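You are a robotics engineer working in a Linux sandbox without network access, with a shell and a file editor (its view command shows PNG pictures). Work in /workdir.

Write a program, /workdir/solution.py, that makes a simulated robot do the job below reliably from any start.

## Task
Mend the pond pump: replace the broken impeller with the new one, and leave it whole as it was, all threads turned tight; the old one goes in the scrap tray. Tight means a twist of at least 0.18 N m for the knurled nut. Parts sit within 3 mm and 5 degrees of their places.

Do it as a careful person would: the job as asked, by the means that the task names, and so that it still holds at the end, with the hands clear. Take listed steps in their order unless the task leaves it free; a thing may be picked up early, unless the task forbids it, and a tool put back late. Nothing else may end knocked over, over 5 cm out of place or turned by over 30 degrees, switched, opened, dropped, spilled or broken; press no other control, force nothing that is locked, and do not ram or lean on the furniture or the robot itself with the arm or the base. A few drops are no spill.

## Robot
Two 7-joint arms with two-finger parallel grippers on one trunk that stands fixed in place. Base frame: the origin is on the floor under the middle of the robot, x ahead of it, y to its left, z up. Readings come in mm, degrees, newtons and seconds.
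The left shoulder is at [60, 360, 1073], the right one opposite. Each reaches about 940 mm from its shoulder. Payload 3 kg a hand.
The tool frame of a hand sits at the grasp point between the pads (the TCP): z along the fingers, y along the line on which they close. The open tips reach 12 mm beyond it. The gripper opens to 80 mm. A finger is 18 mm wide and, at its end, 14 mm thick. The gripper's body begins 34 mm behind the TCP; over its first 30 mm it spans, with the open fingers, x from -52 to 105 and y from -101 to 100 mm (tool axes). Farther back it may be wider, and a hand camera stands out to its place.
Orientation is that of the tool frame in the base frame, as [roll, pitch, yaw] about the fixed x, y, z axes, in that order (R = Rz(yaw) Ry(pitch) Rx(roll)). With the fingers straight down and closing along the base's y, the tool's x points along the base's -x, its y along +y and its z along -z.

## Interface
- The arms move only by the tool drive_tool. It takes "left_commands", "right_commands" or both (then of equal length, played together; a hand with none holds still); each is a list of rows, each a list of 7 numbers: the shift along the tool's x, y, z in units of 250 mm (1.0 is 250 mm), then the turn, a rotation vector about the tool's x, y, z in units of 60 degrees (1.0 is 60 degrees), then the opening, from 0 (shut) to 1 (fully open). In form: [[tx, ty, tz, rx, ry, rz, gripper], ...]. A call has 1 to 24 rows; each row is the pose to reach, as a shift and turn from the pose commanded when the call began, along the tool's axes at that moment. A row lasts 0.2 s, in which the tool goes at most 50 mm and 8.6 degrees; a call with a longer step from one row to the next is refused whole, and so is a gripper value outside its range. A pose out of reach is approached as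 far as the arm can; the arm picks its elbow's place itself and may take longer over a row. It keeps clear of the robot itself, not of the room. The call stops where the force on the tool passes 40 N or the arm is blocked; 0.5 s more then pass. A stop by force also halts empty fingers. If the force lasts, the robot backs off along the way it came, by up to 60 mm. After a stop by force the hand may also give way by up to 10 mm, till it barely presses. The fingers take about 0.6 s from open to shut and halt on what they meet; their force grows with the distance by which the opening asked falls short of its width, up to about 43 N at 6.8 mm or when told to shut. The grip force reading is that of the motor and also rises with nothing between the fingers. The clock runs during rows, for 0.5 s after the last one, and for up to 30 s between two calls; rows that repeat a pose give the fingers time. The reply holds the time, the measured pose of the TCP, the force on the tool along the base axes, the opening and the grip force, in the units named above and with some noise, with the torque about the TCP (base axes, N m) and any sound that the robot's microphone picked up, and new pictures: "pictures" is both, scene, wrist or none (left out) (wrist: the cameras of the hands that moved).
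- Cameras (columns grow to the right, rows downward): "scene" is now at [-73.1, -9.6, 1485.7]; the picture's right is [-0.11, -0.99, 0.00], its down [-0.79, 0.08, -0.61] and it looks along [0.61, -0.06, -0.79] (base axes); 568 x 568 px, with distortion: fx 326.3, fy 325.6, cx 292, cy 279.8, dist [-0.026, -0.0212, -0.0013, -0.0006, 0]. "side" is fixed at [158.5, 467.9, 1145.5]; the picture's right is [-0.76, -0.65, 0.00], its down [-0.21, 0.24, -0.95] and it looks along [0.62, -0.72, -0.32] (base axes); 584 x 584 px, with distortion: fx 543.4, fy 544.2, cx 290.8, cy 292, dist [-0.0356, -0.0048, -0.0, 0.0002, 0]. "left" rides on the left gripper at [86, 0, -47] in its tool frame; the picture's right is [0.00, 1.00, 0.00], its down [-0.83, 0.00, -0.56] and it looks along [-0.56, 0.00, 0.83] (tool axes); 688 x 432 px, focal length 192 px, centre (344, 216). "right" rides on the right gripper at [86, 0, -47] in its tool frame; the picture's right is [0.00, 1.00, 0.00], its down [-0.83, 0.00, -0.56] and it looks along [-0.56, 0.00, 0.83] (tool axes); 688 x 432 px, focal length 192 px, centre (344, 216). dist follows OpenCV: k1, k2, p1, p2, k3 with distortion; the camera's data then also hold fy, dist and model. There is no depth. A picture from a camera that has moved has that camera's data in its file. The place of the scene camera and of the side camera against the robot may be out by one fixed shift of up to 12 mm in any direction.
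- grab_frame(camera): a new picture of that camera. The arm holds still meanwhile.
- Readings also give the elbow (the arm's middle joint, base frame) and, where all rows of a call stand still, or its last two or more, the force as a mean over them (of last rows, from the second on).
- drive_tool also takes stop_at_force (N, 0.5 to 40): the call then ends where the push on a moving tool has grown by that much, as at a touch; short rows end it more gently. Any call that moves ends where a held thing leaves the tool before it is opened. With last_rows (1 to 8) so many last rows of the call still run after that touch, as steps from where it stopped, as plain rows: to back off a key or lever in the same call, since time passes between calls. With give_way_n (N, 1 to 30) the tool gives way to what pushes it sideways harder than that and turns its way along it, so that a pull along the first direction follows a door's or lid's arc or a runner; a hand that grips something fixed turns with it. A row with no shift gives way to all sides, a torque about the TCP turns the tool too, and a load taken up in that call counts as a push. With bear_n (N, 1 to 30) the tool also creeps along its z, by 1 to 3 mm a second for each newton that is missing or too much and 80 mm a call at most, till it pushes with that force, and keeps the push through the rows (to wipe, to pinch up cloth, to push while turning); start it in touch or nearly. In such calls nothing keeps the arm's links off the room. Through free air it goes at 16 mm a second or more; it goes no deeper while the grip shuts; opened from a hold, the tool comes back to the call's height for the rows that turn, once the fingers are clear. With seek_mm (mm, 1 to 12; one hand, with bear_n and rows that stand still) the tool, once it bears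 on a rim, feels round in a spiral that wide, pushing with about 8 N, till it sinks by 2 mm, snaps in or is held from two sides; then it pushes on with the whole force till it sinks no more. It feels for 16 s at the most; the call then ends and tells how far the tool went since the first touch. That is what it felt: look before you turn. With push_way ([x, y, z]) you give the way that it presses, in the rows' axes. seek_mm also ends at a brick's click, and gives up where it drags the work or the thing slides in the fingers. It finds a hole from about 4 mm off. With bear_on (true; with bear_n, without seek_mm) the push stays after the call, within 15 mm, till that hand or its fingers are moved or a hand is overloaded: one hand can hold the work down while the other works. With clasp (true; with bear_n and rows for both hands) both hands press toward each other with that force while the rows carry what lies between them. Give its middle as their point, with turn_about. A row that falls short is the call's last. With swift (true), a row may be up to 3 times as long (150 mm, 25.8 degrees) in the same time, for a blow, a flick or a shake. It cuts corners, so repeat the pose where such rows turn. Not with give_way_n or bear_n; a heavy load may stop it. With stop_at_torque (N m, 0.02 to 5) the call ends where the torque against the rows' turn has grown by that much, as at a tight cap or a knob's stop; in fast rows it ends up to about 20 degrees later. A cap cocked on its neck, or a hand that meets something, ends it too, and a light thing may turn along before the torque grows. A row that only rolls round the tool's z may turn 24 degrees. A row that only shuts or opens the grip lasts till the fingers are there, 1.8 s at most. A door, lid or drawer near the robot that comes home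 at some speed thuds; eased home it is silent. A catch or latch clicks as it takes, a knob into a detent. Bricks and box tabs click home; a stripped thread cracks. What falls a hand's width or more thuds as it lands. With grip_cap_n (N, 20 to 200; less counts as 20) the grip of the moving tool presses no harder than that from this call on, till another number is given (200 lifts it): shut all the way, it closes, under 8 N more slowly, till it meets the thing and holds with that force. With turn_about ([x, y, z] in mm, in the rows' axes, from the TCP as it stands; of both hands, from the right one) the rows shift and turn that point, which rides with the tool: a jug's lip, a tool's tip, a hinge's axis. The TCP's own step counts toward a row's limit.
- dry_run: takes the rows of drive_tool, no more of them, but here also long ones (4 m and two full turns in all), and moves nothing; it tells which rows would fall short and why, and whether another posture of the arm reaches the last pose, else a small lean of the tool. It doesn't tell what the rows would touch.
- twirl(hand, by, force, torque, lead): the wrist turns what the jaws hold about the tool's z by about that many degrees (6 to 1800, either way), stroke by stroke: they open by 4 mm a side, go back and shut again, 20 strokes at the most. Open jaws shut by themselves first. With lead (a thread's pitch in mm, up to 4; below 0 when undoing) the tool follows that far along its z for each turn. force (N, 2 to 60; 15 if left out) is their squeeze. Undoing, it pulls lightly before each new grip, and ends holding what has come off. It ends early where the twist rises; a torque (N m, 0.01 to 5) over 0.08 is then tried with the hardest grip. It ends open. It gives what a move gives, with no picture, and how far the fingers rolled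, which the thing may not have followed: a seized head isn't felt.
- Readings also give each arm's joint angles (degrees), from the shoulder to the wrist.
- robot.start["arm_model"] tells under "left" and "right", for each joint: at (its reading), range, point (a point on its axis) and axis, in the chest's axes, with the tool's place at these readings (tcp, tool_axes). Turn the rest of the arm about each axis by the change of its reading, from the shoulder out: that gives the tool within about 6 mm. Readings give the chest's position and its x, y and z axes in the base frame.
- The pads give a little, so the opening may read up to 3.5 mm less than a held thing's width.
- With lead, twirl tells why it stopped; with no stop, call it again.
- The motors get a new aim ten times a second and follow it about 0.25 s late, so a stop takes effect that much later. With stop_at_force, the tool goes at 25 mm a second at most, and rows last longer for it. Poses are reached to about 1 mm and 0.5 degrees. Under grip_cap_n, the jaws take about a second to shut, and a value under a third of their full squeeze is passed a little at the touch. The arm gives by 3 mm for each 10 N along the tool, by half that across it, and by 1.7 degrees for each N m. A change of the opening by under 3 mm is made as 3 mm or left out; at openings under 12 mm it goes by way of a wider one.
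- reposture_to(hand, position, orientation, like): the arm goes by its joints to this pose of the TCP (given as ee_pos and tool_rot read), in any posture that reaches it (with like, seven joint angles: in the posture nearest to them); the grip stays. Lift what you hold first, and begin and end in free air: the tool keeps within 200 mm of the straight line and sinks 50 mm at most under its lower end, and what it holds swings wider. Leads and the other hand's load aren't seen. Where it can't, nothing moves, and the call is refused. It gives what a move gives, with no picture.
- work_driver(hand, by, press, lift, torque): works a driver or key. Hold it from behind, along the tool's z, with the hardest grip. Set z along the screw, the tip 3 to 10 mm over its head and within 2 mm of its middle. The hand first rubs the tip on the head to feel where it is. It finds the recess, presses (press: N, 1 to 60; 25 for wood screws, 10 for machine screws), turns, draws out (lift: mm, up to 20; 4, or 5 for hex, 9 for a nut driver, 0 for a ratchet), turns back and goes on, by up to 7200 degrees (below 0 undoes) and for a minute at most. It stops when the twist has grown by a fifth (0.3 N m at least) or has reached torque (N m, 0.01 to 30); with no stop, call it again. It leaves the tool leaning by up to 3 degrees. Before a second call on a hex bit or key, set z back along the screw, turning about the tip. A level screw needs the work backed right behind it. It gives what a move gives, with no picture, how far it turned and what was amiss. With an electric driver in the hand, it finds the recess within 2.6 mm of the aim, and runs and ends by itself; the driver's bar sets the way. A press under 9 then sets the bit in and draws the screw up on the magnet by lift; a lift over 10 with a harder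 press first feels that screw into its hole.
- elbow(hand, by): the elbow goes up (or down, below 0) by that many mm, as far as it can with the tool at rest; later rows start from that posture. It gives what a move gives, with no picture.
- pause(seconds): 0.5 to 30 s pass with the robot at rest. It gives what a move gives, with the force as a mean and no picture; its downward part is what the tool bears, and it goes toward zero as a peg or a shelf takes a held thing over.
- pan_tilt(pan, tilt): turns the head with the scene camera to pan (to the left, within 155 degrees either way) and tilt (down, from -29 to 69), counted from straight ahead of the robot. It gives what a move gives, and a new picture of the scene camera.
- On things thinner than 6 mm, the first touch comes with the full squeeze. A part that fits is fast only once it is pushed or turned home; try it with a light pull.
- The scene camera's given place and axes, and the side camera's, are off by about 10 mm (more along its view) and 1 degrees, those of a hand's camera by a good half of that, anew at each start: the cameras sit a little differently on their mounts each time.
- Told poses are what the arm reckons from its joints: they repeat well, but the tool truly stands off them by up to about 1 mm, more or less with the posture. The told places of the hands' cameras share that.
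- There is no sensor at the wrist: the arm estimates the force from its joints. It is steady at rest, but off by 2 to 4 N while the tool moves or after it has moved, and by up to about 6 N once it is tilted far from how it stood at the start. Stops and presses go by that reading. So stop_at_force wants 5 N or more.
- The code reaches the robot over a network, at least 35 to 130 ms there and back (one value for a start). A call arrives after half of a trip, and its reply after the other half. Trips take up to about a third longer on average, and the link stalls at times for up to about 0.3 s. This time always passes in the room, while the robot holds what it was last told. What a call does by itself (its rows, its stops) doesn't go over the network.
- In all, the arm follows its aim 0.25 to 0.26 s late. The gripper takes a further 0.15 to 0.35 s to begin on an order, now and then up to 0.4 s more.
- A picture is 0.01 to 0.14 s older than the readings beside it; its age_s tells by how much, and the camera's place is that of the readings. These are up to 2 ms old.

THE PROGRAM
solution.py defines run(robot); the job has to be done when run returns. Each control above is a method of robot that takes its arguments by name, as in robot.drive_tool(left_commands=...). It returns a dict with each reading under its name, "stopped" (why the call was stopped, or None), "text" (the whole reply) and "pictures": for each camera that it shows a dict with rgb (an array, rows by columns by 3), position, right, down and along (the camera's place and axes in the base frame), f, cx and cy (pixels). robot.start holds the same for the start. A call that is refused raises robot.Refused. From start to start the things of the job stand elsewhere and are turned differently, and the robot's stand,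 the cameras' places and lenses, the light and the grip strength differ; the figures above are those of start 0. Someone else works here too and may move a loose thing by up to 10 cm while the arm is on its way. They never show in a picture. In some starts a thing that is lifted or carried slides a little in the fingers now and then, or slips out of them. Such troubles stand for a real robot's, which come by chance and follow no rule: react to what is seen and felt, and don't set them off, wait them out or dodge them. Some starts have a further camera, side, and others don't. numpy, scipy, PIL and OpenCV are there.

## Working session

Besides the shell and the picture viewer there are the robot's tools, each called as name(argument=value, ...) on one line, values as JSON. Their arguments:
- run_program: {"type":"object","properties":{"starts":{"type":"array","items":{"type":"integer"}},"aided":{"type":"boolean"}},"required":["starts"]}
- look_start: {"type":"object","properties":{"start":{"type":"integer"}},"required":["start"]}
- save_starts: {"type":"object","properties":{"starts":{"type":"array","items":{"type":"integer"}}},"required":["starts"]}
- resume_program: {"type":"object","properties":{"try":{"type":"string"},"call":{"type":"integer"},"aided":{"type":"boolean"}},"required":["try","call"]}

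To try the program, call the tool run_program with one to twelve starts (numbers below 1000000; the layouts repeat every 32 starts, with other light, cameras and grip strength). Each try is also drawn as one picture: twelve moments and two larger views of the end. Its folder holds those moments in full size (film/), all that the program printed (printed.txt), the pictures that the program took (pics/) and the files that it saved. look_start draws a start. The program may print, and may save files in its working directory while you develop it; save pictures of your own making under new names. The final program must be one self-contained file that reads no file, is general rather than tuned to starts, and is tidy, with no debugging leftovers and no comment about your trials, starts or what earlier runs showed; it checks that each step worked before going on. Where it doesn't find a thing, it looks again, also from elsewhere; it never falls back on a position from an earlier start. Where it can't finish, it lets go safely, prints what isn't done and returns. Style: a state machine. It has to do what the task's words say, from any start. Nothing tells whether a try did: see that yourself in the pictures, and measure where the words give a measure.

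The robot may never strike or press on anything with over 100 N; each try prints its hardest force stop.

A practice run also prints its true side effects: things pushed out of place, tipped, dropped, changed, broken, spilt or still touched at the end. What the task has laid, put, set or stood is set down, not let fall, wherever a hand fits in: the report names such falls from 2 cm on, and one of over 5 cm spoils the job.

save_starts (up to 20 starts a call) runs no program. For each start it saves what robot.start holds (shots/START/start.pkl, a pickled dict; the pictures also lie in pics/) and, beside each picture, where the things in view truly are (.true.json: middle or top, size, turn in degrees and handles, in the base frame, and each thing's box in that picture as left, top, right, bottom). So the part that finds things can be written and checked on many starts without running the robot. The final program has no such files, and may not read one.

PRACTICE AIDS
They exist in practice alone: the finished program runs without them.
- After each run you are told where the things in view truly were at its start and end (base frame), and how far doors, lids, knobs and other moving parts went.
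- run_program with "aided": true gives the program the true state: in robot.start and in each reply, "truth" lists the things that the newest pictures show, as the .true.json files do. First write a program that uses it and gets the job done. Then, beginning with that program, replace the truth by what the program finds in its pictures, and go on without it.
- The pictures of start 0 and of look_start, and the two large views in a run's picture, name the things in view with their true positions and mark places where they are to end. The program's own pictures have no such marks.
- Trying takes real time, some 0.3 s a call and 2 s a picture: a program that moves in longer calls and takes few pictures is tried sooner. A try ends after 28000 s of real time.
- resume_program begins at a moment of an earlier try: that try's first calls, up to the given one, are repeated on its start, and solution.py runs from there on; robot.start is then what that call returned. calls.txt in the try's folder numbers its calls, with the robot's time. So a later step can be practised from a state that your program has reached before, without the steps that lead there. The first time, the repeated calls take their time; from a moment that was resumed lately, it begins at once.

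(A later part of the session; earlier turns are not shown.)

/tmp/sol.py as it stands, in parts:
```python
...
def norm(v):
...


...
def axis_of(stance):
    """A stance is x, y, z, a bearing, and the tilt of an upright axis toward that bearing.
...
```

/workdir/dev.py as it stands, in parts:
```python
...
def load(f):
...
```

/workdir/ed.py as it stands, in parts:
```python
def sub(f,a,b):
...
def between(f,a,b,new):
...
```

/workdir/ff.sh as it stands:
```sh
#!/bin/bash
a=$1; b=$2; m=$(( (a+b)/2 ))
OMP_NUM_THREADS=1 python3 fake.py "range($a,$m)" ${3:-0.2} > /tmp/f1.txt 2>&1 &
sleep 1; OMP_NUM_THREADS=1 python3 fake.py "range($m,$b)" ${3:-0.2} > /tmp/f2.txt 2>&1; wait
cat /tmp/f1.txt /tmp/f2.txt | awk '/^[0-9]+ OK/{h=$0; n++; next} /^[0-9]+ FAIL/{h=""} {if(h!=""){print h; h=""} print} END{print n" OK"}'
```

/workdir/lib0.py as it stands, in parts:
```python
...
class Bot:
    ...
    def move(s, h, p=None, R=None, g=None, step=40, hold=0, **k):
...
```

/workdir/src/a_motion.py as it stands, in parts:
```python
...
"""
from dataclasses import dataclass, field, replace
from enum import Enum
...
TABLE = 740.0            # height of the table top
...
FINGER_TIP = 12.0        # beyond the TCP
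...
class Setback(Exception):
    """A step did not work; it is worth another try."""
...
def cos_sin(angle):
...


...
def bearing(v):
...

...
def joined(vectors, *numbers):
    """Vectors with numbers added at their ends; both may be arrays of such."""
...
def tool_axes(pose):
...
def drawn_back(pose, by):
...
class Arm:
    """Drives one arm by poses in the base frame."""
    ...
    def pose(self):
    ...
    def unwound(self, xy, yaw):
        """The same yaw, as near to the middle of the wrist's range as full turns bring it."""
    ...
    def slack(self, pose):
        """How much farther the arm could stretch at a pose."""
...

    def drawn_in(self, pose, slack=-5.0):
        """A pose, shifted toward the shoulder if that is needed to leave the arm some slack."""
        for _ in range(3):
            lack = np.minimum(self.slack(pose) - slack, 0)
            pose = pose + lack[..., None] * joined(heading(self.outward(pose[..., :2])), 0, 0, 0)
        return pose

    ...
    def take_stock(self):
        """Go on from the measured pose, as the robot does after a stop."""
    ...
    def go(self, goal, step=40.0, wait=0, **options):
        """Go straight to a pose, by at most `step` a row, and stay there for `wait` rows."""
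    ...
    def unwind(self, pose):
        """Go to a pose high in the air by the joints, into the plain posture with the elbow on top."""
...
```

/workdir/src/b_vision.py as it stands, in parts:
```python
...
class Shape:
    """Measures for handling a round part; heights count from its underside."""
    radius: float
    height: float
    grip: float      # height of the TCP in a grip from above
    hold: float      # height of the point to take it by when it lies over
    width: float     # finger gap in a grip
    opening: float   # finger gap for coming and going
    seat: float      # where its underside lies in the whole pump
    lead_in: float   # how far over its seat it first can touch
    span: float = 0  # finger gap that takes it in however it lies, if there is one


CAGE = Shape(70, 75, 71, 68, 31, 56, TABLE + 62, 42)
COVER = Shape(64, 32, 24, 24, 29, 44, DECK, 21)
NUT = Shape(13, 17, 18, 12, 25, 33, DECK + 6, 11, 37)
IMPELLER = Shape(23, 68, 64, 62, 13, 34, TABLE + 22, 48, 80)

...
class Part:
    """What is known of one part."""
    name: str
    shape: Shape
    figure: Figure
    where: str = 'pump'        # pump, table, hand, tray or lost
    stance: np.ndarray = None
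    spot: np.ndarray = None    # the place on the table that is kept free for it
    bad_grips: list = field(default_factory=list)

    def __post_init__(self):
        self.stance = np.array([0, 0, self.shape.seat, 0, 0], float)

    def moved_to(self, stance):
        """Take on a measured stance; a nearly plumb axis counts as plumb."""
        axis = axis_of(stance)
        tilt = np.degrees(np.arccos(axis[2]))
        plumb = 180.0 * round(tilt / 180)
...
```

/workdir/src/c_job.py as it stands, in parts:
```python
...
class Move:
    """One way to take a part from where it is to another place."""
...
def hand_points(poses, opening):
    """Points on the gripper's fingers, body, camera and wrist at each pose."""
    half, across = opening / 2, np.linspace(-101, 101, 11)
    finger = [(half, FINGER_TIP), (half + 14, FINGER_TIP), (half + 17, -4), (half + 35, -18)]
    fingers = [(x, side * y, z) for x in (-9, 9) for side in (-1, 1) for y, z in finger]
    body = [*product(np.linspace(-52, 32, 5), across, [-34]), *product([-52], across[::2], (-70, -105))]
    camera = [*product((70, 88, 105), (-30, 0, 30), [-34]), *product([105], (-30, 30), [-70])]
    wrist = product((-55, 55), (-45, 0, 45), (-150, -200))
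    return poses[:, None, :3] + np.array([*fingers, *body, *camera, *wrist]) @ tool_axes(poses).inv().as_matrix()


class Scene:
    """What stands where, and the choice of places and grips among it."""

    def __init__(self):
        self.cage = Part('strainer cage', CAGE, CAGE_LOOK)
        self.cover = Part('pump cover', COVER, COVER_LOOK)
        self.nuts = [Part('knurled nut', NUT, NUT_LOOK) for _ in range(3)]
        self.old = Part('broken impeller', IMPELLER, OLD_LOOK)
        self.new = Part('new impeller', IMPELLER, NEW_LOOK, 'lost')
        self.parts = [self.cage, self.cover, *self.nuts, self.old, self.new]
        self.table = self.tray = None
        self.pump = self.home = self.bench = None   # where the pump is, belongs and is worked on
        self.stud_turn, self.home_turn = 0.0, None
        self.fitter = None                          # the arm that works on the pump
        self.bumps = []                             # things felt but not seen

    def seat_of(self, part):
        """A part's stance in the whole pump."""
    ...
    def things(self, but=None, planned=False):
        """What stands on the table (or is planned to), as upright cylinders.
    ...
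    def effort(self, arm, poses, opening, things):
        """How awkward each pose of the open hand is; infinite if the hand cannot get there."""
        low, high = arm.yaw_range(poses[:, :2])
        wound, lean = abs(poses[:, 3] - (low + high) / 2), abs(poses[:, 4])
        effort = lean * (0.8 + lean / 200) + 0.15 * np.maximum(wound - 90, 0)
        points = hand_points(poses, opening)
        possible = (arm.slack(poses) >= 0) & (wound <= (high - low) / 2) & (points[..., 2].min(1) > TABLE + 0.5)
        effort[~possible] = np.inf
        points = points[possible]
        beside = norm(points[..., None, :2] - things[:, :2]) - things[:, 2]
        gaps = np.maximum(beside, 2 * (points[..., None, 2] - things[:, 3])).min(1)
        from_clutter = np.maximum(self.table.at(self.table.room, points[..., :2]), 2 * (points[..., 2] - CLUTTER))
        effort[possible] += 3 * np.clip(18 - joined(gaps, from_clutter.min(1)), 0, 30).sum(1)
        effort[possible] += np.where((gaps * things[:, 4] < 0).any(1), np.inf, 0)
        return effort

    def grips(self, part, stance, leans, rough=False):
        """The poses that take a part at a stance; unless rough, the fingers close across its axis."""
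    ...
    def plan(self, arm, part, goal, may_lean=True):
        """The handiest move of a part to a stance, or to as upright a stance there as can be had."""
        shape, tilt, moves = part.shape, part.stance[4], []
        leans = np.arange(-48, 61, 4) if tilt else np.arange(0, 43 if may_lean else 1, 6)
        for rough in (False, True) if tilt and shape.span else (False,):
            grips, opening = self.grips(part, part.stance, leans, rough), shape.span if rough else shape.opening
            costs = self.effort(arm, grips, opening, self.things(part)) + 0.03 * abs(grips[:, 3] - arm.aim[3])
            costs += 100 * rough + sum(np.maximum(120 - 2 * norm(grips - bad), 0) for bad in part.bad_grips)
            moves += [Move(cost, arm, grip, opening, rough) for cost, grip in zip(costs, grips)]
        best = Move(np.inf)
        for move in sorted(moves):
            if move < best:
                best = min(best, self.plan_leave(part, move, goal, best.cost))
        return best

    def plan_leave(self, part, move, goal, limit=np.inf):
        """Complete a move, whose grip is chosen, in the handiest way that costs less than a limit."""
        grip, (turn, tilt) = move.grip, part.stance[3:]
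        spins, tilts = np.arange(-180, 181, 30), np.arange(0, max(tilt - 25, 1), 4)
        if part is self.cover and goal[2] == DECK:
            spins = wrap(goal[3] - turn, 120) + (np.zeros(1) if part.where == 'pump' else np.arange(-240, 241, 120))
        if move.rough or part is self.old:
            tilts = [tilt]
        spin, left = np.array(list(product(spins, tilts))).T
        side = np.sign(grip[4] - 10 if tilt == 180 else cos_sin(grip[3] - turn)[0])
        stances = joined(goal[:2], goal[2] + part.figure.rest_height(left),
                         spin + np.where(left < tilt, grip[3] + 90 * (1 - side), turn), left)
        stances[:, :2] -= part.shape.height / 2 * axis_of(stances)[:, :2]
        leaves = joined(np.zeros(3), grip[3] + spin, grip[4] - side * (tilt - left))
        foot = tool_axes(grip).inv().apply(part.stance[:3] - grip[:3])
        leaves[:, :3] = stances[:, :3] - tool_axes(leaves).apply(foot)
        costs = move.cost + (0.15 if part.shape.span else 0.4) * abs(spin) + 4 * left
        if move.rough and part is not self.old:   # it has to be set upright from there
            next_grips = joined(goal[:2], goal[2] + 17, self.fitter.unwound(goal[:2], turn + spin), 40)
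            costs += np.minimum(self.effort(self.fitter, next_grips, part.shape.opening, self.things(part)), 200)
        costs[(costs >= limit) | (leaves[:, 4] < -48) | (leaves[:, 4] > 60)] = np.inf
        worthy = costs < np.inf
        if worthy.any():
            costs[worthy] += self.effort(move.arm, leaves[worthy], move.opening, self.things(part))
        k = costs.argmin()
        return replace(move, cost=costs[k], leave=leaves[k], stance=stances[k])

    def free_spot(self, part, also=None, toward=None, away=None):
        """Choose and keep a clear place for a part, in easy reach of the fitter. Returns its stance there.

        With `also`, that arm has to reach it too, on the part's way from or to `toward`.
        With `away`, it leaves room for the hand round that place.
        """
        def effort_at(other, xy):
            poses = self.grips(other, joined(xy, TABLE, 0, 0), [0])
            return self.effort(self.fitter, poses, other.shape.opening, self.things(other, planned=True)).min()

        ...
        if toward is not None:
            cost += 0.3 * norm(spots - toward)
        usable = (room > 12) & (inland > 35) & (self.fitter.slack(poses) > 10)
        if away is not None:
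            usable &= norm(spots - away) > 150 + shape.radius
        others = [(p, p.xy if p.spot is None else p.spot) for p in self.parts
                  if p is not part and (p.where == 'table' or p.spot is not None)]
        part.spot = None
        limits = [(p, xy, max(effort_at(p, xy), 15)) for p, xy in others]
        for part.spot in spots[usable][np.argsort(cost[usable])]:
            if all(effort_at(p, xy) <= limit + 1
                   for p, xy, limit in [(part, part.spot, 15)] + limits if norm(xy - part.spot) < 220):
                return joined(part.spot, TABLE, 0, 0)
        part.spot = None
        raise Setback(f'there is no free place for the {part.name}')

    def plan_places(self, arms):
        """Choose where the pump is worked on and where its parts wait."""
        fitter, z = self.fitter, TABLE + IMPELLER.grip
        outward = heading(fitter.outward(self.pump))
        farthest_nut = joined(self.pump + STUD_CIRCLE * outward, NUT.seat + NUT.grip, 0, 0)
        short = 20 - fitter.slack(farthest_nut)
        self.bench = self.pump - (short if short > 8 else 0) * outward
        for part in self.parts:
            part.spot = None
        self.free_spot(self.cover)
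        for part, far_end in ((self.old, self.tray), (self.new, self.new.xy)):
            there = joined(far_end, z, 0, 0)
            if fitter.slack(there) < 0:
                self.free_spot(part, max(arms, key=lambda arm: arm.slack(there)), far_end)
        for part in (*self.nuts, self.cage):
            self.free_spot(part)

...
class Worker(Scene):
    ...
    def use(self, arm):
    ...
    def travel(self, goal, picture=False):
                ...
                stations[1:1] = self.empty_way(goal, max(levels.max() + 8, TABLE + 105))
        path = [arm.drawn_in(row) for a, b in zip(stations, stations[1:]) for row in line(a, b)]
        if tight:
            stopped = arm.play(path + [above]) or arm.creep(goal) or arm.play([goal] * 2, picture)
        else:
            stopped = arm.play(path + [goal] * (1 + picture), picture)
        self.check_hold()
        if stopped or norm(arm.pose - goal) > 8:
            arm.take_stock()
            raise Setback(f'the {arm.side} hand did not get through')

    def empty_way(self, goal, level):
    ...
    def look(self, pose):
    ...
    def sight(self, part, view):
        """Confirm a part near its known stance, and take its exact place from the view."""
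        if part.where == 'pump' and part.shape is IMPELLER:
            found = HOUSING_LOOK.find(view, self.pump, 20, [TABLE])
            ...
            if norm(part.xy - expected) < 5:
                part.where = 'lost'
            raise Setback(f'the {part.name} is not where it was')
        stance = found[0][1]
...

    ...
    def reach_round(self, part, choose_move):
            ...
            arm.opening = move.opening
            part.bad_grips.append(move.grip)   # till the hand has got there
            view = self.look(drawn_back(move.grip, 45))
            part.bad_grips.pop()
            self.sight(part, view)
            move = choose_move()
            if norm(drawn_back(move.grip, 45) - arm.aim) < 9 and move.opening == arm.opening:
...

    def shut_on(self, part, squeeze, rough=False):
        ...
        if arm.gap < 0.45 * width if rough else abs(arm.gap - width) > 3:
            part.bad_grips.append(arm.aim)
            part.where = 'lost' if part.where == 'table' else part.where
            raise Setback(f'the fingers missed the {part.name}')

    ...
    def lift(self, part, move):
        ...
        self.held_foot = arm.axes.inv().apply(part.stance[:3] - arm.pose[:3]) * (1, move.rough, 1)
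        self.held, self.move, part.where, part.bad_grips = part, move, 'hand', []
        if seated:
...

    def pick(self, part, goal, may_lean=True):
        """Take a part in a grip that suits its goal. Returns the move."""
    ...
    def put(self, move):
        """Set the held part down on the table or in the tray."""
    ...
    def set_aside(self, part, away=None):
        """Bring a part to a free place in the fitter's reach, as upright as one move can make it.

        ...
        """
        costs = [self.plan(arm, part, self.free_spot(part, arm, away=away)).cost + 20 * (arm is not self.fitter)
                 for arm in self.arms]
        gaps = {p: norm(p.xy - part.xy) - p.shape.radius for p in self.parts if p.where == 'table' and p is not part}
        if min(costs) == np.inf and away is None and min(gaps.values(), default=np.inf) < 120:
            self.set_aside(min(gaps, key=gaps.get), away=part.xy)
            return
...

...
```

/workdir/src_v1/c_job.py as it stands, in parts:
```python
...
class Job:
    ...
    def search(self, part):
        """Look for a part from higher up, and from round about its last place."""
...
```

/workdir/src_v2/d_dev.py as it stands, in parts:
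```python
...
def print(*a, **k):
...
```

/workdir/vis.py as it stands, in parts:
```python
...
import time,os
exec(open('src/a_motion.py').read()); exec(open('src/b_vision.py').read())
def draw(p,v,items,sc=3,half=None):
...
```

View /workdir/pics/m.png

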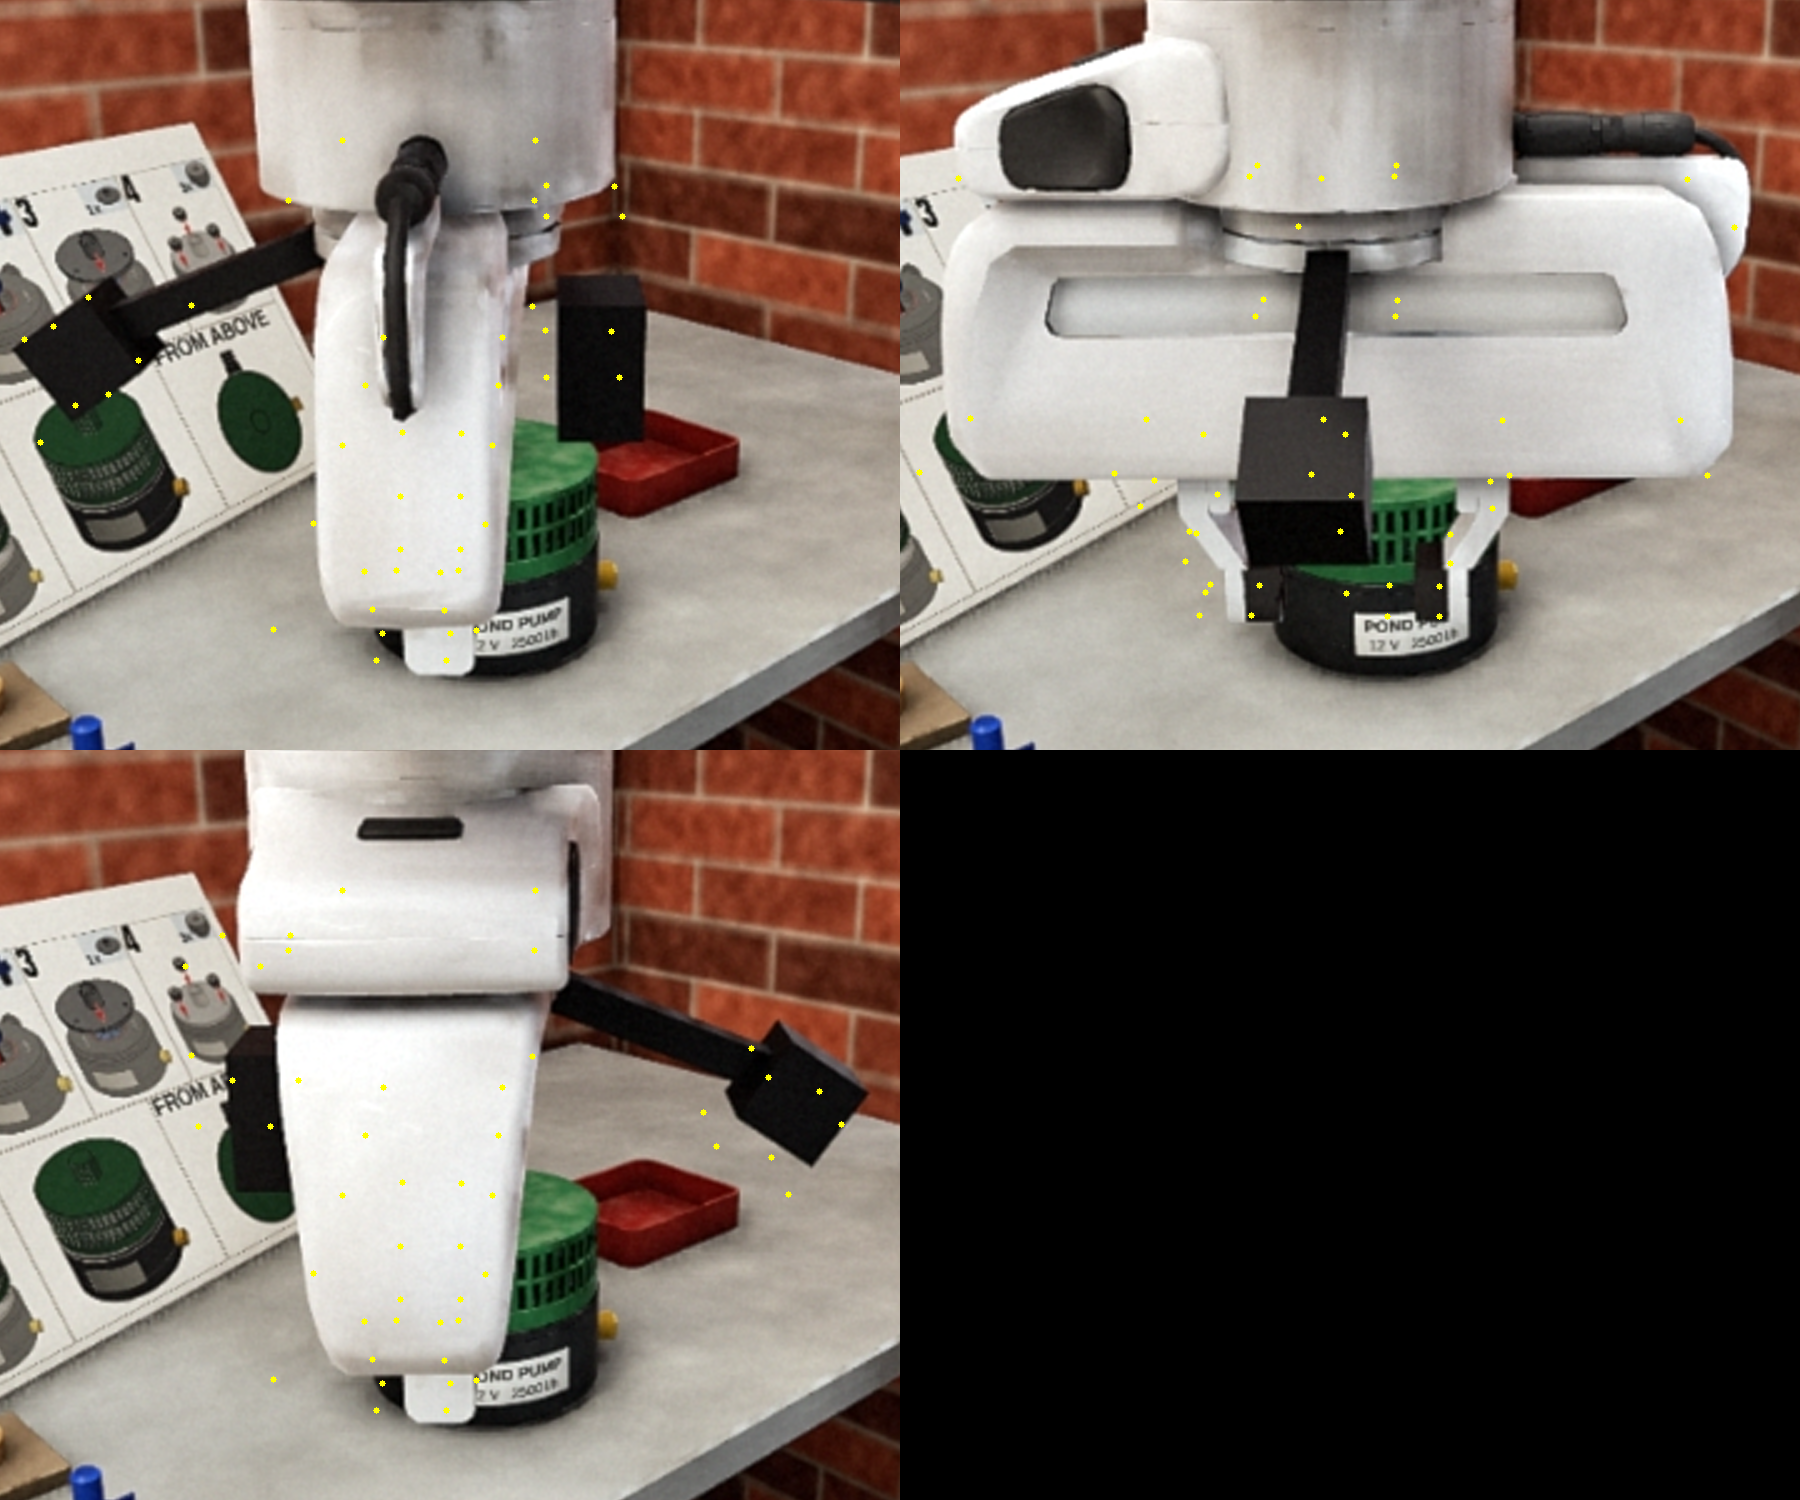

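```bash
cd /workdir && cat src/a_motion.py > solution.py && cat >> solution.py <<'E'
import pickle
def run(robot):
    a = Arm(robot, 'left'); out = {}
    Arm(robot, 'right').unwind(np.array([380., -343, 1060, 0, 0]))
    for yaw in range(-189, 100, 24):
        a.unwind(np.array([640., 360, 950, 0, 0]))
        a.go(np.array([640., 360, 950, yaw, 0]))
        for d in (520, 620, 720, 800):
            for lean in (-45, -32, -18, 18, 32, 45, 58):
                goal = np.array([60. + d, 360, 756, yaw, lean]); back = a.aim_axes.inv()
                rows = [np.r_[back.apply(p[:3] - a.aim[:3]) / 250, (back * tool_axes(p)).as_rotvec(degrees=True) / 60, 0.5].tolist() for p in (joined(goal[:2], 860, yaw, lean), goal)]
                r = robot.dry_run(left_commands=rows)
                out[yaw, d, lean] = (float(a.slack(goal)), r)
    pickle.dump(out, open('dry.pkl', 'wb'))
E
```

```text
(no output)
```

run_program(starts=[0], aided=true)

```text
start 0: the program ran to its end; ended at 100 s after 393 calls; force stops 0; side effects: none; picture: runs/019_start0/film.png
truly, at the start (base frame, mm): pump housing middle [685.0, -97.0, 783.0], turned -123.0 degrees; new impeller middle [670.0, 197.0, 774.0], turned -33.0 degrees; pump cover middle [676.0, -84.0, 826.0], turned -123.0 degrees; knurled nut middle [648.0, -126.0, 824.0], turned -123.0 degrees; knurled nut middle [653.0, -38.0, 824.0], turned -123.0 degrees; strainer cage middle [676.0, -83.0, 840.0], turned -123.0 degrees; scrap tray top [746.0, -339.0, 744.0], turned -97.0 degrees; parts board middle [810.0, 187.0, 753.0], turned -97.0 degrees
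truly, at the end (base frame, mm): pump housing middle [685.0, -97.0, 783.0], turned -123.0 degrees; new impeller middle [670.0, 197.0, 774.0], turned -33.0 degrees; pump cover middle [676.0, -84.0, 826.0], turned -123.0 degrees; knurled nut middle [653.0, -38.0, 824.0], turned -123.0 degrees; strainer cage middle [676.0, -83.0, 840.0], turned -123.0 degrees; scrap tray top [746.0, -339.0, 744.0], turned -97.0 degrees; parts board middle [810.0, 187.0, 753.0], turned -97.0 degrees
```

```bash
cd /workdir && python3 - <<'E'
import pickle,glob
o=pickle.load(open(sorted(glob.glob('runs/*/dry.pkl'))[-1],'rb'))
for k in [(-189,520,58),(-189,620,18),(3,520,-45),(-93,620,45),(99,620,45),(3,800,45)]: print(k,o[k])
E
```

```text
(-189, 520, 58) (301.4051556597311, {'stopped': None, 'text': 'left hand would fall short: row 2 (row 2: joint 2, 5 at its end (1 is at the shoulder); short by 69.0 mm and 0.0 degrees; no clear posture reaches the last pose from here; it does with the tool turned by [4.0, -11.0, 9.0] degrees about the base axes)', 'left hand would fall short': 'row 2 (row 2: joint 2, 5 at its end (1 is at the shoulder); short by 69.0 mm and 0.0 degrees; no clear posture reaches the last pose from here; it does with the tool turned by [4.0, -11.0, 9.0] degrees about the base axes)', 'truth': [{'name': 'pump housing', 'centre': [685.0, -97.0, 783.0], 'size': [154.0, 169.0, 87.0], 'yaw': -123.0, 'tilt': 0, 'foot_top_z': [740.0, 827.0]}, {'name': 'new impeller', 'centre': [670.0, 197.0, 774.0], 'size': [46.0, 46.0, 68.0], 'yaw': -33.0, 'tilt': 0, 'foot_top_z': [740.0, 808.0]}, {'name': 'pump cover', 'centre': [676.0, -84.0, 826.0], 'size': [128.0, 128.0, 32.0], 'yaw': -123.0, 'tilt': 0, 'foot_top_z': [810.0, 842.0]}, {'name': 'knurled nut', 'centre': [648.0, -126.0, 824.0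], 'size': [26.0, 26.0, 17.0], 'yaw': -123.0, 'tilt': 0, 'foot_top_z': [816.0, 833.0]}, {'name': 'knurled nut', 'centre': [653.0, -38.0, 824.0], 'size': [26.0, 26.0, 17.0], 'yaw': -123.0, 'tilt': 0, 'foot_top_z': [816.0, 833.0]}, {'name': 'strainer cage', 'centre': [676.0, -83.0, 840.0], 'size': [139.0, 138.0, 75.0], 'yaw': -123.0, 'tilt': 0, 'foot_top_z': [802.0, 877.0]}, {'name': 'scrap tray', 'top': [746.0, -339.0, 744.0], 'size': [120.0, 100.0], 'yaw': -97.0}, {'name': 'parts board', 'centre': [810.0, 187.0, 753.0], 'size': [80.0, 80.0, 26.0], 'yaw': -97.0, 'tilt': 0, 'foot_top_z': [740.0, 766.0]}], 'pictures': {}})
(-189, 620, 18) (202.64924632903057, {'stopped': None, 'text': 'every row is in reach', 'every row is in reach': '', 'truth': [{'name': 'pump housing', 'centre': [685.0, -97.0, 783.0], 'size': [154.0, 169.0, 87.0], 'yaw': -123.0, 'tilt': 0, 'foot_top_z': [740.0, 827.0]}, {'name': 'new impeller', 'centre': [670.0, 197.0, 774.0], 'size': [46.0, 46.0, 68.0], 'yaw': -33.0, 'tilt': 0, 'foot_top_z': [740.0, 808.0]}, {'name': 'pump cover', 'centre': [676.0, -84.0, 826.0], 'size': [128.0, 128.0, 32.0], 'yaw': -123.0, 'tilt': 0, 'foot_top_z': [810.0, 842.0]}, {'name': 'knurled nut', 'centre': [648.0, -126.0, 824.0], 'size': [26.0, 26.0, 17.0], 'yaw': -123.0, 'tilt': 0, 'foot_top_z': [816.0, 833.0]}, {'name': 'knurled nut', 'centre': [653.0, -38.0, 824.0], 'size': [26.0, 26.0, 17.0], 'yaw': -123.0, 'tilt': 0, 'foot_top_z': [816.0, 833.0]}, {'name': 'strainer cage', 'centre': [676.0, -83.0, 840.0], 'size': [139.0, 138.0, 75.0], 'yaw': -123.0, 'tilt': 0, 'foot_top_z': [802.0, 877.0]}, {'name': 'scrap tray', 'top': [746.0, -339.0, 744.0], 'size': [120.0, 100.0], 'yaw': -97.0}, {'name': 'parts board', 'centre': [810.0, 187.0, 753.0], 'size': [80.0, 80.0, 26.0], 'yaw':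 -97.0, 'tilt': 0, 'foot_top_z': [740.0, 766.0]}], 'pictures': {}})
(3, 520, -45) (309.3626801859823, {'stopped': None, 'text': 'every row is in reach', 'every row is in reach': '', 'truth': [{'name': 'pump housing', 'centre': [685.0, -97.0, 783.0], 'size': [154.0, 169.0, 87.0], 'yaw': -123.0, 'tilt': 0, 'foot_top_z': [740.0, 827.0]}, {'name': 'new impeller', 'centre': [670.0, 197.0, 774.0], 'size': [46.0, 46.0, 68.0], 'yaw': -33.0, 'tilt': 0, 'foot_top_z': [740.0, 808.0]}, {'name': 'pump cover', 'centre': [676.0, -84.0, 826.0], 'size': [128.0, 128.0, 32.0], 'yaw': -123.0, 'tilt': 0, 'foot_top_z': [810.0, 842.0]}, {'name': 'knurled nut', 'centre': [648.0, -126.0, 824.0], 'size': [26.0, 26.0, 17.0], 'yaw': -123.0, 'tilt': 0, 'foot_top_z': [816.0, 833.0]}, {'name': 'knurled nut', 'centre': [653.0, -38.0, 824.0], 'size': [26.0, 26.0, 17.0], 'yaw': -123.0, 'tilt': 0, 'foot_top_z': [816.0, 833.0]}, {'name': 'strainer cage', 'centre': [676.0, -83.0, 840.0], 'size': [139.0, 138.0, 75.0], 'yaw': -123.0, 'tilt': 0, 'foot_top_z': [802.0, 877.0]}, {'name': 'scrap tray', 'top': [746.0, -339.0, 744.0], 'size': [120.0, 100.0], 'yaw': -97.0}, {'name': 'parts board', 'centre': [810.0, 187.0, 753.0], 'size': [80.0, 80.0, 26.0], 'yaw': -97.0, 'tilt': 0, 'foot_top_z': [740.0, 766.0]}], 'pictures': {}})
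(-93, 620, 45) (133.55022157623762, {'stopped': None, 'text': 'every row is in reach', 'every row is in reach': '', 'truth': [{'name': 'pump housing', 'centre': [685.0, -97.0, 783.0], 'size': [154.0, 169.0, 87.0], 'yaw': -123.0, 'tilt': 0, 'foot_top_z': [740.0, 827.0]}, {'name': 'new impeller', 'centre': [670.0, 197.0, 774.0], 'size': [46.0, 46.0, 68.0], 'yaw': -33.0, 'tilt': 0, 'foot_top_z': [740.0, 808.0]}, {'name': 'pump cover', 'centre': [676.0, -84.0, 826.0], 'size': [128.0, 128.0, 32.0], 'yaw': -123.0, 'tilt': 0, 'foot_top_z': [810.0, 842.0]}, {'name': 'knurled nut', 'centre': [648.0, -126.0, 824.0], 'size': [26.0, 26.0, 17.0], 'yaw': -123.0, 'tilt': 0, 'foot_top_z': [816.0, 833.0]}, {'name': 'knurled nut', 'centre': [653.0, -38.0, 824.0], 'size': [26.0, 26.0, 17.0], 'yaw': -123.0, 'tilt': 0, 'foot_top_z': [816.0, 833.0]}, {'name': 'strainer cage', 'centre': [676.0, -83.0, 840.0], 'size': [139.0, 138.0, 75.0], 'yaw': -123.0, 'tilt': 0, 'foot_top_z': [802.0, 877.0]}, {'name': 'scrap tray', 'top': [746.0, -339.0, 744.0], 'size': [120.0, 100.0], 'yaw': -97.0}, {'name': 'parts board', 'centre': [810.0, 187.0, 753.0], 'size': [80.0, 80.0, 26.0], 'yaw': -97.0, 'tilt': 0, 'foot_top_z': [740.0, 766.0]}], 'pictures': {}})
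(99, 620, 45) (147.4641944394316, {'stopped': None, 'text': 'every row is in reach', 'every row is in reach': '', 'truth': [{'name': 'pump housing', 'centre': [685.0, -97.0, 783.0], 'size': [154.0, 169.0, 87.0], 'yaw': -123.0, 'tilt': 0, 'foot_top_z': [740.0, 827.0]}, {'name': 'new impeller', 'centre': [670.0, 197.0, 774.0], 'size': [46.0, 46.0, 68.0], 'yaw': -33.0, 'tilt': 0, 'foot_top_z': [740.0, 808.0]}, {'name': 'pump cover', 'centre': [676.0, -84.0, 826.0], 'size': [128.0, 128.0, 32.0], 'yaw': -123.0, 'tilt': 0, 'foot_top_z': [810.0, 842.0]}, {'name': 'knurled nut', 'centre': [648.0, -126.0, 824.0], 'size': [26.0, 26.0, 17.0], 'yaw': -123.0, 'tilt': 0, 'foot_top_z': [816.0, 833.0]}, {'name': 'knurled nut', 'centre': [653.0, -38.0, 824.0], 'size': [26.0, 26.0, 17.0], 'yaw': -123.0, 'tilt': 0, 'foot_top_z': [816.0, 833.0]}, {'name': 'strainer cage', 'centre': [676.0, -83.0, 840.0], 'size': [139.0, 138.0, 75.0], 'yaw': -123.0, 'tilt': 0, 'foot_top_z': [802.0, 877.0]}, {'name': 'scrap tray', 'top': [746.0, -339.0, 744.0], 'size': [120.0, 100.0], 'yaw': -97.0}, {'name': 'parts board', 'centre': [810.0, 187.0, 753.0], 'size': [80.0, 80.0, 26.0], 'yaw': -97.0, 'tilt': 0, 'foot_top_z': [740.0, 766.0]}], 'pictures': {}})
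(3, 800, 45) (-192.55324108487878, {'stopped': None, 'text': 'left hand would fall short: row 1, 2 (row 1: the arm is stretched; short by 102.0 mm and 19.0 degrees; no clear posture reaches the last pose from here)', 'left hand would fall short': 'row 1, 2 (row 1: the arm is stretched; short by 102.0 mm and 19.0 degrees; no clear posture reaches the last pose from here)', 'truth': [{'name': 'pump housing', 'centre': [685.0, -97.0, 783.0], 'size': [154.0, 169.0, 87.0], 'yaw': -123.0, 'tilt': 0, 'foot_top_z': [740.0, 827.0]}, {'name': 'new impeller', 'centre': [670.0, 197.0, 774.0], 'size': [46.0, 46.0, 68.0], 'yaw': -33.0, 'tilt': 0, 'foot_top_z': [740.0, 808.0]}, {'name': 'pump cover', 'centre': [676.0, -84.0, 826.0], 'size': [128.0, 128.0, 32.0], 'yaw': -123.0, 'tilt': 0, 'foot_top_z': [810.0, 842.0]}, {'name': 'knurled nut', 'centre': [648.0, -126.0, 824.0], 'size': [26.0, 26.0, 17.0], 'yaw': -123.0, 'tilt': 0, 'foot_top_z': [816.0, 833.0]}, {'name': 'knurled nut', 'centre': [653.0, -38.0, 824.0], 'size': [26.0, 26.0, 17.0], 'yaw': -123.0, 'tilt': 0, 'foot_top_z': [816.0, 833.0]}, {'name': 'strainer cage', 'centre': [676.0, -83.0, 840.0], 'size': [139.0, 138.0, 75.0], 'yaw': -123.0, 'tilt': 0, 'foot_top_z': [802.0, 877.0]}, {'name': 'scrap tray', 'top': [746.0, -339.0, 744.0], 'size': [120.0, 100.0], 'yaw': -97.0}, {'name': 'parts board', 'centre': [810.0, 187.0, 753.0], 'size': [80.0, 80.0, 26.0], 'yaw': -97.0, 'tilt': 0, 'foot_top_z': [740.0, 766.0]}], 'pictures': {}})
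```

```bash
cd /workdir && cp runs/019_start0/dry.pkl data/dry.pkl && python3 - <<'E'
import pickle,re,sys
sys.path.insert(0,'/tmp'); from sol import *
o=pickle.load(open('data/dry.pkl','rb'))
S=np.array([60,360,1073.])
def j6(p):
    ax=axis_of(p); way=p[:3]+207*ax-S; al=way@ax; out=norm(np.cross(way,ax))-88; d=np.hypot(al,out)
    g=np.degrees(np.arccos(np.clip((392.8**2+d*d-326.6**2)/(2*392.8*d),-1,1)))
    return 78+np.degrees(np.arctan2(al,out))-g
L=(-45,-32,-18,18,32,45,58)
for d in (520,620,720,800):
    print('d',d,L)
    for yaw in range(-189,100,24):
        row=[]
        for l in L:
            s,r=o[yaw,d,l]; t=r['text']; m=re.search(r'joint ([\d, ]+) at',t)
            c='.' if 'every row' in t else 'S' if 'stretched' in t else 'j'+m.group(1).replace(', ','') if m else '?'
            row.append(f"{c:>4}{'!' if s<0 else ' '}{j6(np.array([60.+d,360,756,yaw,l])):4.0f}")
        print(f'{yaw:5d}',' |'.join(row))
E
```

```text
d 520 (-45, -32, -18, 18, 32, 45, 58)
 -189    .   84 |   .   65 |   .   45 |   .  -10 |   .  -32 |   .  -51 | j25  -62
 -165    .   83 |   .   65 |   .   45 |   .   -9 |   .  -30 |   .  -47 |   .  -54
 -141    .   73 |   .   58 |   .   40 |   .   -2 |   .  -15 |   .  -22 |   .  -23
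 -117    .   57 |   .   45 |   .   33 |   .    8 |   .    4 |   .    5 |   .    9
  -93    .   36 |   .   29 |   .   22 |   .   20 |   .   24 |   .   30 |   .   38
  -69    .   12 |   .    9 |   .   11 |   .   30 |   .   41 |   .   52 |   .   64
  -45    .  -16 |   .  -11 |   .    0 |   .   39 |   .   55 |   .   70 |   .   85
  -21    .  -41 |   .  -27 |   .   -8 |   .   44 |   .   63 |   .   81 |   .   99
    3    .  -53 |   .  -33 |   .  -10 |   .   46 |   .   66 |   .   84 |   .  104
   27    .  -35 |   .  -24 |   .   -6 |   .   43 |   .   62 |   .   79 |   .   96
   51    .   -9 |   .   -6 |   .    3 |   .   37 |   .   52 |   .   66 |   .   80
   75    .   18 |   .   14 |   .   14 |   .   28 |   .   37 |   .   47 |   .   58
   99    .   42 |   .   33 |   .   25 |   .   17 |   .   19 |   .   24 |   .   31
d 620 (-45, -32, -18, 18, 32, 45, 58)
 -189    .! 106 |   .   80 |   .   58 |   .    2 |   .  -19 |   .  -38 | j25  -52
 -165    .! 104 |   .   79 |   .   57 |   .    3 |   .  -18 |   .  -34 |   .  -45
 -141    .   89 |   .   71 |   .   52 |   .    9 |   .   -4 |   .  -13 |   .  -15
 -117    .   69 |   .   57 |   .   44 |   .   19 |   .   14 |   .   14 |   .   16
  -93    .   46 |   .   39 |   .   33 |   .   31 |   .   34 |   .   40 |   .   47
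  -69    .   20 |   .   19 |   .   22 |   .   42 |   .   53 |   .   64 |   .   75
  -45    .   -6 |   .   -0 |   .   11 |   .   51 |   .   68 |   .   85 |   .! 105
  -21    .  -30 |   .  -15 |   .    4 |   .   56 |   .   78 |   .! 101 |   S! 123
    3    .  -39 |   .  -20 |   .    2 |   .   58 |   .   81 |   .! 107 |   S! 126
   27    .  -25 |   .  -12 |   .    5 |   .   55 |   .   76 |   .   97 |   S! 121
   51    .    0 |   .    5 |   .   14 |   .   49 |   .   64 |   .   80 |   .   97
   75    .   27 |   .   24 |   .   25 |   .   39 |   .   48 |   .   58 |   .   68
   99    .   52 |   .   44 |   .   36 |   .   28 |   .   29 |   .   33 |   .   39
d 720 (-45, -32, -18, 18, 32, 45, 58)
 -189    S! 115 |   S! 102 |   .!  78 |   .   15 |   .   -6 |   .  -24 |   .  -39
 -165    S! 114 |   S! 102 |   .!  77 |   .   15 |   .   -5 |   .  -22 |   .  -34
 -141    S! 107 |   S!  97 |   .   70 |   .   22 |   .    8 |   .   -2 |   .   -6
 -117    S!  95 |   .!  76 |   .   60 |   .   32 |   .   26 |   .   25 |   .   26
  -93    .   60 |   .   53 |   .   47 |   .   44 |   .   48 |   .   53 |   .   60
  -69    .   31 |   .   32 |   .   35 |   .   57 |   .   70 |   .!  87 |   S!  98
  -45    .    5 |   .   12 |   .   24 |   .   68 |   S!  95 |   S! 105 |   S! 114
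  -21    .  -18 |   .   -3 |   .   17 |   .!  76 |   S! 101 |   S! 113 |   S! 124
    3    .  -26 |   .   -7 |   .   14 |   .!  78 |   S! 103 |   S! 115 |   S! 127
   27    .  -13 |   .    0 |   .   18 |   .!  74 |   S! 100 |   S! 111 |   S! 122
   51    .   11 |   .   17 |   .   27 |   .   65 |   .!  92 |   S! 102 |   S! 110
   75    .   38 |   .   37 |   .   38 |   .   54 |   .   64 |   .!  76 |   S!  94
   99    .   68 |   .   59 |   .   51 |   .   41 |   .   42 |   .   46 |   .   51
d 800 (-45, -32, -18, 18, 32, 45, 58)
 -189    S! 116 |   S! 103 |   S!  89 |   .   28 |   .    6 |   .  -12 |   .  -27
 -165    S! 115 |   S! 103 |   S!  89 |   .   29 |   .    7 |   .  -10 |   .  -22
 -141    S! 108 |   S!  97 |   S!  85 |   .   36 |   .   20 |   .   10 |   .    5
 -117    S!  95 |   S!  88 |   S!  79 |   .   48 |   .   41 |   .   38 |   .   38
  -93    S!  79 |   S!  75 |   S!  72 |   .!  69 |   S!  71 |   S!  74 |   S!  78
  -69    .   46 |   .   47 |   .!  52 |   S!  78 |   S!  85 |   S!  92 |   S!  98
  -45    .   16 |   .   25 |   .   38 |   S!  84 |   S!  95 |   S! 105 |   S! 114
  -21    .   -6 |   .   10 |   .   30 |   S!  88 |   S! 102 |   S! 113 |   S! 125
    3    .  -14 |   .    5 |   .   28 |   S!  89 |   S! 103 |   S! 116 |   S! 128
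   27    .   -1 |   .   13 |   .   32 |   S!  87 |   S! 100 |   S! 112 |   S! 123
   51    .   23 |   .   30 |   .   41 |   S!  83 |   S!  93 |   S! 102 |   S! 110
   75    .!  55 |   .!  54 |   .!  56 |   S!  76 |   S!  82 |   S!  88 |   S!  94
   99    S!  83 |   S!  78 |   S!  74 |   .!  61 |   .!  63 |   .!  70 |   S!  73
```

```bash
cd /workdir && python3 - <<'E'
from ed import *
f='src/c_job.py'
sub('src/a_motion.py','''    def drawn_in(self, pose''','''    def reaches(self, pose):
        """Whether the arm is long enough for a pose, and its wrist bends back far enough."""
        way = pose[..., :2] - self.shoulder[:2]
        lean_back = -pose[..., 4] * cos_sin(pose[..., 3] - bearing(way))[0]
        return (self.slack(pose) >= 0) & (lean_back <= 0.08 * norm(way) - 12)

    def drawn_in(self, pose''')
between(f,'''    half, across = opening / 2''','''class Scene:''','''    half, across = opening / 2, np.linspace(-101, 101, 13)
    finger = [(half, FINGER_TIP), (half + 14, FINGER_TIP), (half + 16, -4), (half + 28, -21)]
    fingers = [(x, side * y, z) for x in (-9, 9) for side in (-1, 1) for y, z in finger]
    body = [*product((-22, 0, 22), across, [-34]), *product((-32, 32), across[::2], (-70, -105))]
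    outline = [(-52, -82), (-52, -40), (52, -70), (72, -52), (93, -43), (106, -60)]
    fittings = [(x, y, z) for y in (-17, 17) for x, z in outline]
    wrist = product((-55, 55), (-45, 0, 45), (-150, -200))
    return poses[:, None, :3] + np.array([*fingers, *body, *fittings, *wrist]) @ tool_axes(poses).inv().as_matrix()


''')
sub(f,'''        self.bumps = []                             # things felt but not seen
''','''        self.bumps = []                             # things felt but not seen
        self.bad_poses = []                         # poses of the hand that did not work
''')
sub(f,'''        points = hand_points(poses, opening)
        possible = (arm.slack(poses) >= 0) &''','''        for bad in self.bad_poses:
            effort += np.maximum(120 - norm((poses - bad) * (1, 1, 0, 2, 3)), 0)
        points = hand_points(poses, opening)
        possible = arm.reaches(poses) &''')
between(f,'''            costs += 100 * rough + sum(''','''        best = Move(np.inf)''','''            moves += [Move(costs[k] + 100 * rough, arm, grips[k], opening, rough) for k in np.argsort(costs)[:40]]
''')
sub(f,'''        spins, tilts = np.arange(-180, 181, 30), np.arange(0, max(tilt - 25, 1), 4)
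''','''        spins, tilts = np.arange(-180, 181, 30), {*np.arange(0, max(tilt - 40, 1), 4), tilt}
''')
sub(f,"            tilts = [tilt]\n","            tilts = {tilt}\n")
between(f,'''        if move.rough and part is not self.old:''','''        costs[(costs >= limit) |''','''        falls = left > part.shape.steady
        if falls.any() and part is not self.old:   # it will have to be taken again
            again = joined(goal[:2], goal[2] + 17, self.fitter.unwound(goal[:2], stances[falls, 3]), 36)
            again, index = np.unique(again, axis=0, return_inverse=True)
            efforts = self.effort(self.fitter, again, part.shape.opening, self.things(part))
            costs[falls] += 300 + np.minimum(efforts, 200)[index.ravel()]
''')
between(f,'''    def free_spot(self, part,''','''        def effort_at(''','''    def free_spots(self, part, also=None, toward=None, away=None):
        """Yield a part's stance at clear places in the fitter's reach, the best first. The last is kept for it.

        With `also`, that arm has to reach them too, on the part's way from or to `toward`.
        With `away`, they leave room for the hand round that place.
        """
''')
between(f,'''        limits = [(p, xy, max(effort_at(p, xy), 15))''','''    def plan_places(''','''        others = [(p, xy, effort_at(p, xy)) for p, xy in others]
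        order = np.argsort(cost)
        for bearable, k in product((15, 90), order):
            part.spot = spots[k]
            if usable[k] and all(effort_at(p, xy) <= max(before, bearable) + 1
                                 for p, xy, before in [(part, part.spot, 0)] + others if norm(xy - part.spot) < 220):
                usable &= norm(spots - part.spot) > 60
                yield joined(part.spot, TABLE, 0, 0)
        part.spot = None

    def free_spot(self, part, also=None, toward=None):
        stance = next(self.free_spots(part, also, toward), None)
        if stance is None:
            raise Setback(f'there is no free place for the {part.name}')
        return stance

''')
sub(f,"        order = np.argsort(cost)\n        for bearable, k in product((15, 90), order):","        for bearable, k in product((15, 90), np.argsort(cost)):")
between(f,'''        costs = [self.plan(arm, part, self.free_spot(part, arm, away''','''        part.where = 'lost'
        if not self.examine''','''        choices = [(self.plan(arm, part, goal).cost + 20 * (arm is not self.fitter) + 6 * rank, arm, goal)
                   for arm in self.arms for rank, goal in zip(range(10), self.free_spots(part, arm, away=away))]
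        cost, arm, goal = min(choices, key=lambda choice: choice[0], default=(np.inf, None, None))
        if cost == np.inf:
            gaps = {p: norm(p.xy - part.xy) - p.shape.radius for p in self.parts if p.where == 'table'}
            del gaps[part]
            if away is not None or min(gaps.values(), default=np.inf) > 120:
                raise Setback(f'the {part.name} is out of reach')
            self.set_aside(min(gaps, key=gaps.get), away=part.xy)
            return
        part.spot = goal[:2]
        self.use(arm)
        self.put(self.pick(part, goal))
''')
sub(f,'''            gaps = {p: norm(p.xy - part.xy) - p.shape.radius for p in self.parts if p.where == 'table'}
            del gaps[part]
''','''            gaps = {p: norm(p.xy - part.xy) - p.shape.radius
                    for p in self.parts if p.where == 'table' and p is not part}
''')
sub(f,'''            part.bad_grips.append(move.grip)   # till the hand has got there
            view = self.look(drawn_back(move.grip, 45))
            part.bad_grips.pop()
            self.sight(part, view)
''','''            self.sight(part, self.look(drawn_back(move.grip, 45)))
''')
sub(f,"            part.bad_grips.append(move.grip)\n","            self.bad_poses.append(move.grip)\n")
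sub(f,"            part.bad_grips.append(arm.aim)\n","            self.bad_poses.append(arm.aim)\n")
sub(f,"self.held, self.move, part.where, part.bad_grips = part, move, 'hand', []","self.held, self.move, part.where = part, move, 'hand'")
sub(f,'''            arm.take_stock()
            raise Setback(f'the {arm.side} hand did not''','''            arm.take_stock()
            self.bad_poses.append(goal)
            raise Setback(f'the {arm.side} hand did not''')
v='src/b_vision.py'
sub(v,"    bad_grips: list = field(default_factory=list)\n","")
sub('src/a_motion.py',"dataclass, field, replace","dataclass, replace")
sub(v,"    span: float = 0  #","    steady: float    # the tilt from which it still falls upright\n    span: float = 0  #")
sub(v,"TABLE + 62, 42)","TABLE + 62, 42, 40)");sub(v,"DECK, 21)","DECK, 21, 40)");sub(v,"DECK + 6, 11, 37)","DECK + 6, 11, 25, 37)");sub(v,"TABLE + 22, 48, 80)","TABLE + 22, 48, 9, 80)")
E
./ff.sh 32 64
```

```text
39 OK 560 calls 110 pics 1157s cpu 16
      hand hits cage @nuts_off.put.bring_over.travel
      hand hits cage @nuts_off.put.feel_down.rise
      hand hits cage @nuts_off.put.let_go.jaws
      hand hits cage @nuts_off.put.let_go
      hand hits cage @nuts_on.install.pick.reach_round.creep
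      hand hits cage @nuts_on.install.pick.shut_on.jaws
      hand hits cage @nuts_on.install.bring_over.travel
41 FAIL 393 calls 61 pics 796s cpu 11
      (moved cage to [ 792.2  542.8  740.  -158.3    0. ]) @nuts_off.look_at_pump.look_round.look.travel
      (slip nut to [853.9  77.3 752.5 -60.9  90. ]) @nuts_off.put.bring_over.travel
      Trying to undo the nuts: the knurled nut slipped out of the fingers.
      Trying to turn the nuts tight: the knurled nut is out of reach.
      Not done: turn the nuts tight; slide the pump back to its place; press the cage on
43 FAIL 492 calls 86 pics 997s cpu 20
      (moved new to [ 662.   391.   749.6 -167.8   70. ]) @survey.calibrate.look_round.look.travel
      (slip cage to [883.2 216.8 740.  -93.    0. ]) @cage_off.put.bring_over.travel
      (slip nut to [ 737.7  270.1  745.1 -126.9   47. ]) @nuts_off.put.bring_over.travel
      (slip nut to [ 593.6  420.9  756.6 -114.6  180. ]) @tidy_up.set_aside.put.bring_over.travel
      Trying to take the cage off: the strainer cage slipped out of the fingers.
      Trying to undo the nuts: the knurled nut slipped out of the fingers.
      Trying to press the cage on: the strainer cage is out of reach.
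      Not done: press the cage on
50 OK 481 calls 73 pics 964s cpu 7
      hand hits cage @nuts_off.put.bring_over.travel
      hand hits cage @nuts_off.put.feel_down.rise
      hand hits cage @nuts_off.put.let_go.jaws
      hand hits cage @nuts_off.put.let_go
      hand hits cage @nuts_on.install.pick.reach_round.creep
      hand hits cage @nuts_on.install.pick.shut_on.jaws
51 OK 559 calls 107 pics 1139s cpu 20
      nut hits new @nuts_off.put.bring_over.travel
54 OK 597 calls 118 pics 1212s cpu 17
      out of reach @new_in.install.set_aside.put.let_go
56 FAIL 221 calls 47 pics 480s cpu 9
      (moved new to [949.  154.6 784.2 -95.2 125. ]) @survey
      (slip nut to [ 679.4   -1.6  756.6 -121.4  180. ]) @nuts_off.put.bring_over.travel
      (slip nut to [607.7  64.2 752.5   1.4  90. ]) @tidy_up.set_aside.put.bring_over.travel
      (slip nut to [ 764.3 -209.5  756.6  -23.6  180. ]) @nuts_off.put.feel_down.rise
      Trying to undo the nuts: the knurled nut slipped out of the fingers.
      Trying to seat the new impeller: the new impeller is out of reach.
      Not done: seat the new impeller; seat the cover; turn the nuts tight; slide the pump back to its place; press the cage on
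57 OK 535 calls 104 pics 1088s cpu 15
      hands near @old_out.use.calibrate.look_round.look.travel
58 FAIL 257 calls 36 pics 499s cpu 6
      (slip nut to [622.  101.9 752.5 -47.4  90. ]) @nuts_off.put.bring_over.travel
      (moved cage to [ 640.1  621.9  740.  -108.6    0. ]) @free_hand
      Trying to undo the nuts: the knurled nut slipped out of the fingers.
      Trying to put the broken impeller in the tray: the tray is out of reach.
      Not done: put the broken impeller in the tray; seat the new impeller; seat the cover; turn the nuts tight; slide the pump back to its place; press the
60 OK 501 calls 88 pics 1008s cpu 10
      cage hits new @tidy_up.set_aside.put.bring_over.travel
      cage hits new @tidy_up.set_aside.put.feel_down.rise
      cage hits new @new_in.install.set_aside.set_aside.pick.shut_on.jaws
      cage hits new @new_in.install.set_aside.set_aside.put.bring_over.travel
61 OK 589 calls 118 pics 1206s cpu 33
      hand hits board @new_in.install.set_aside.pick.reach_round.creep
      hand hits board @new_in.install.set_aside.pick.shut_on.jaws
28 OK
```

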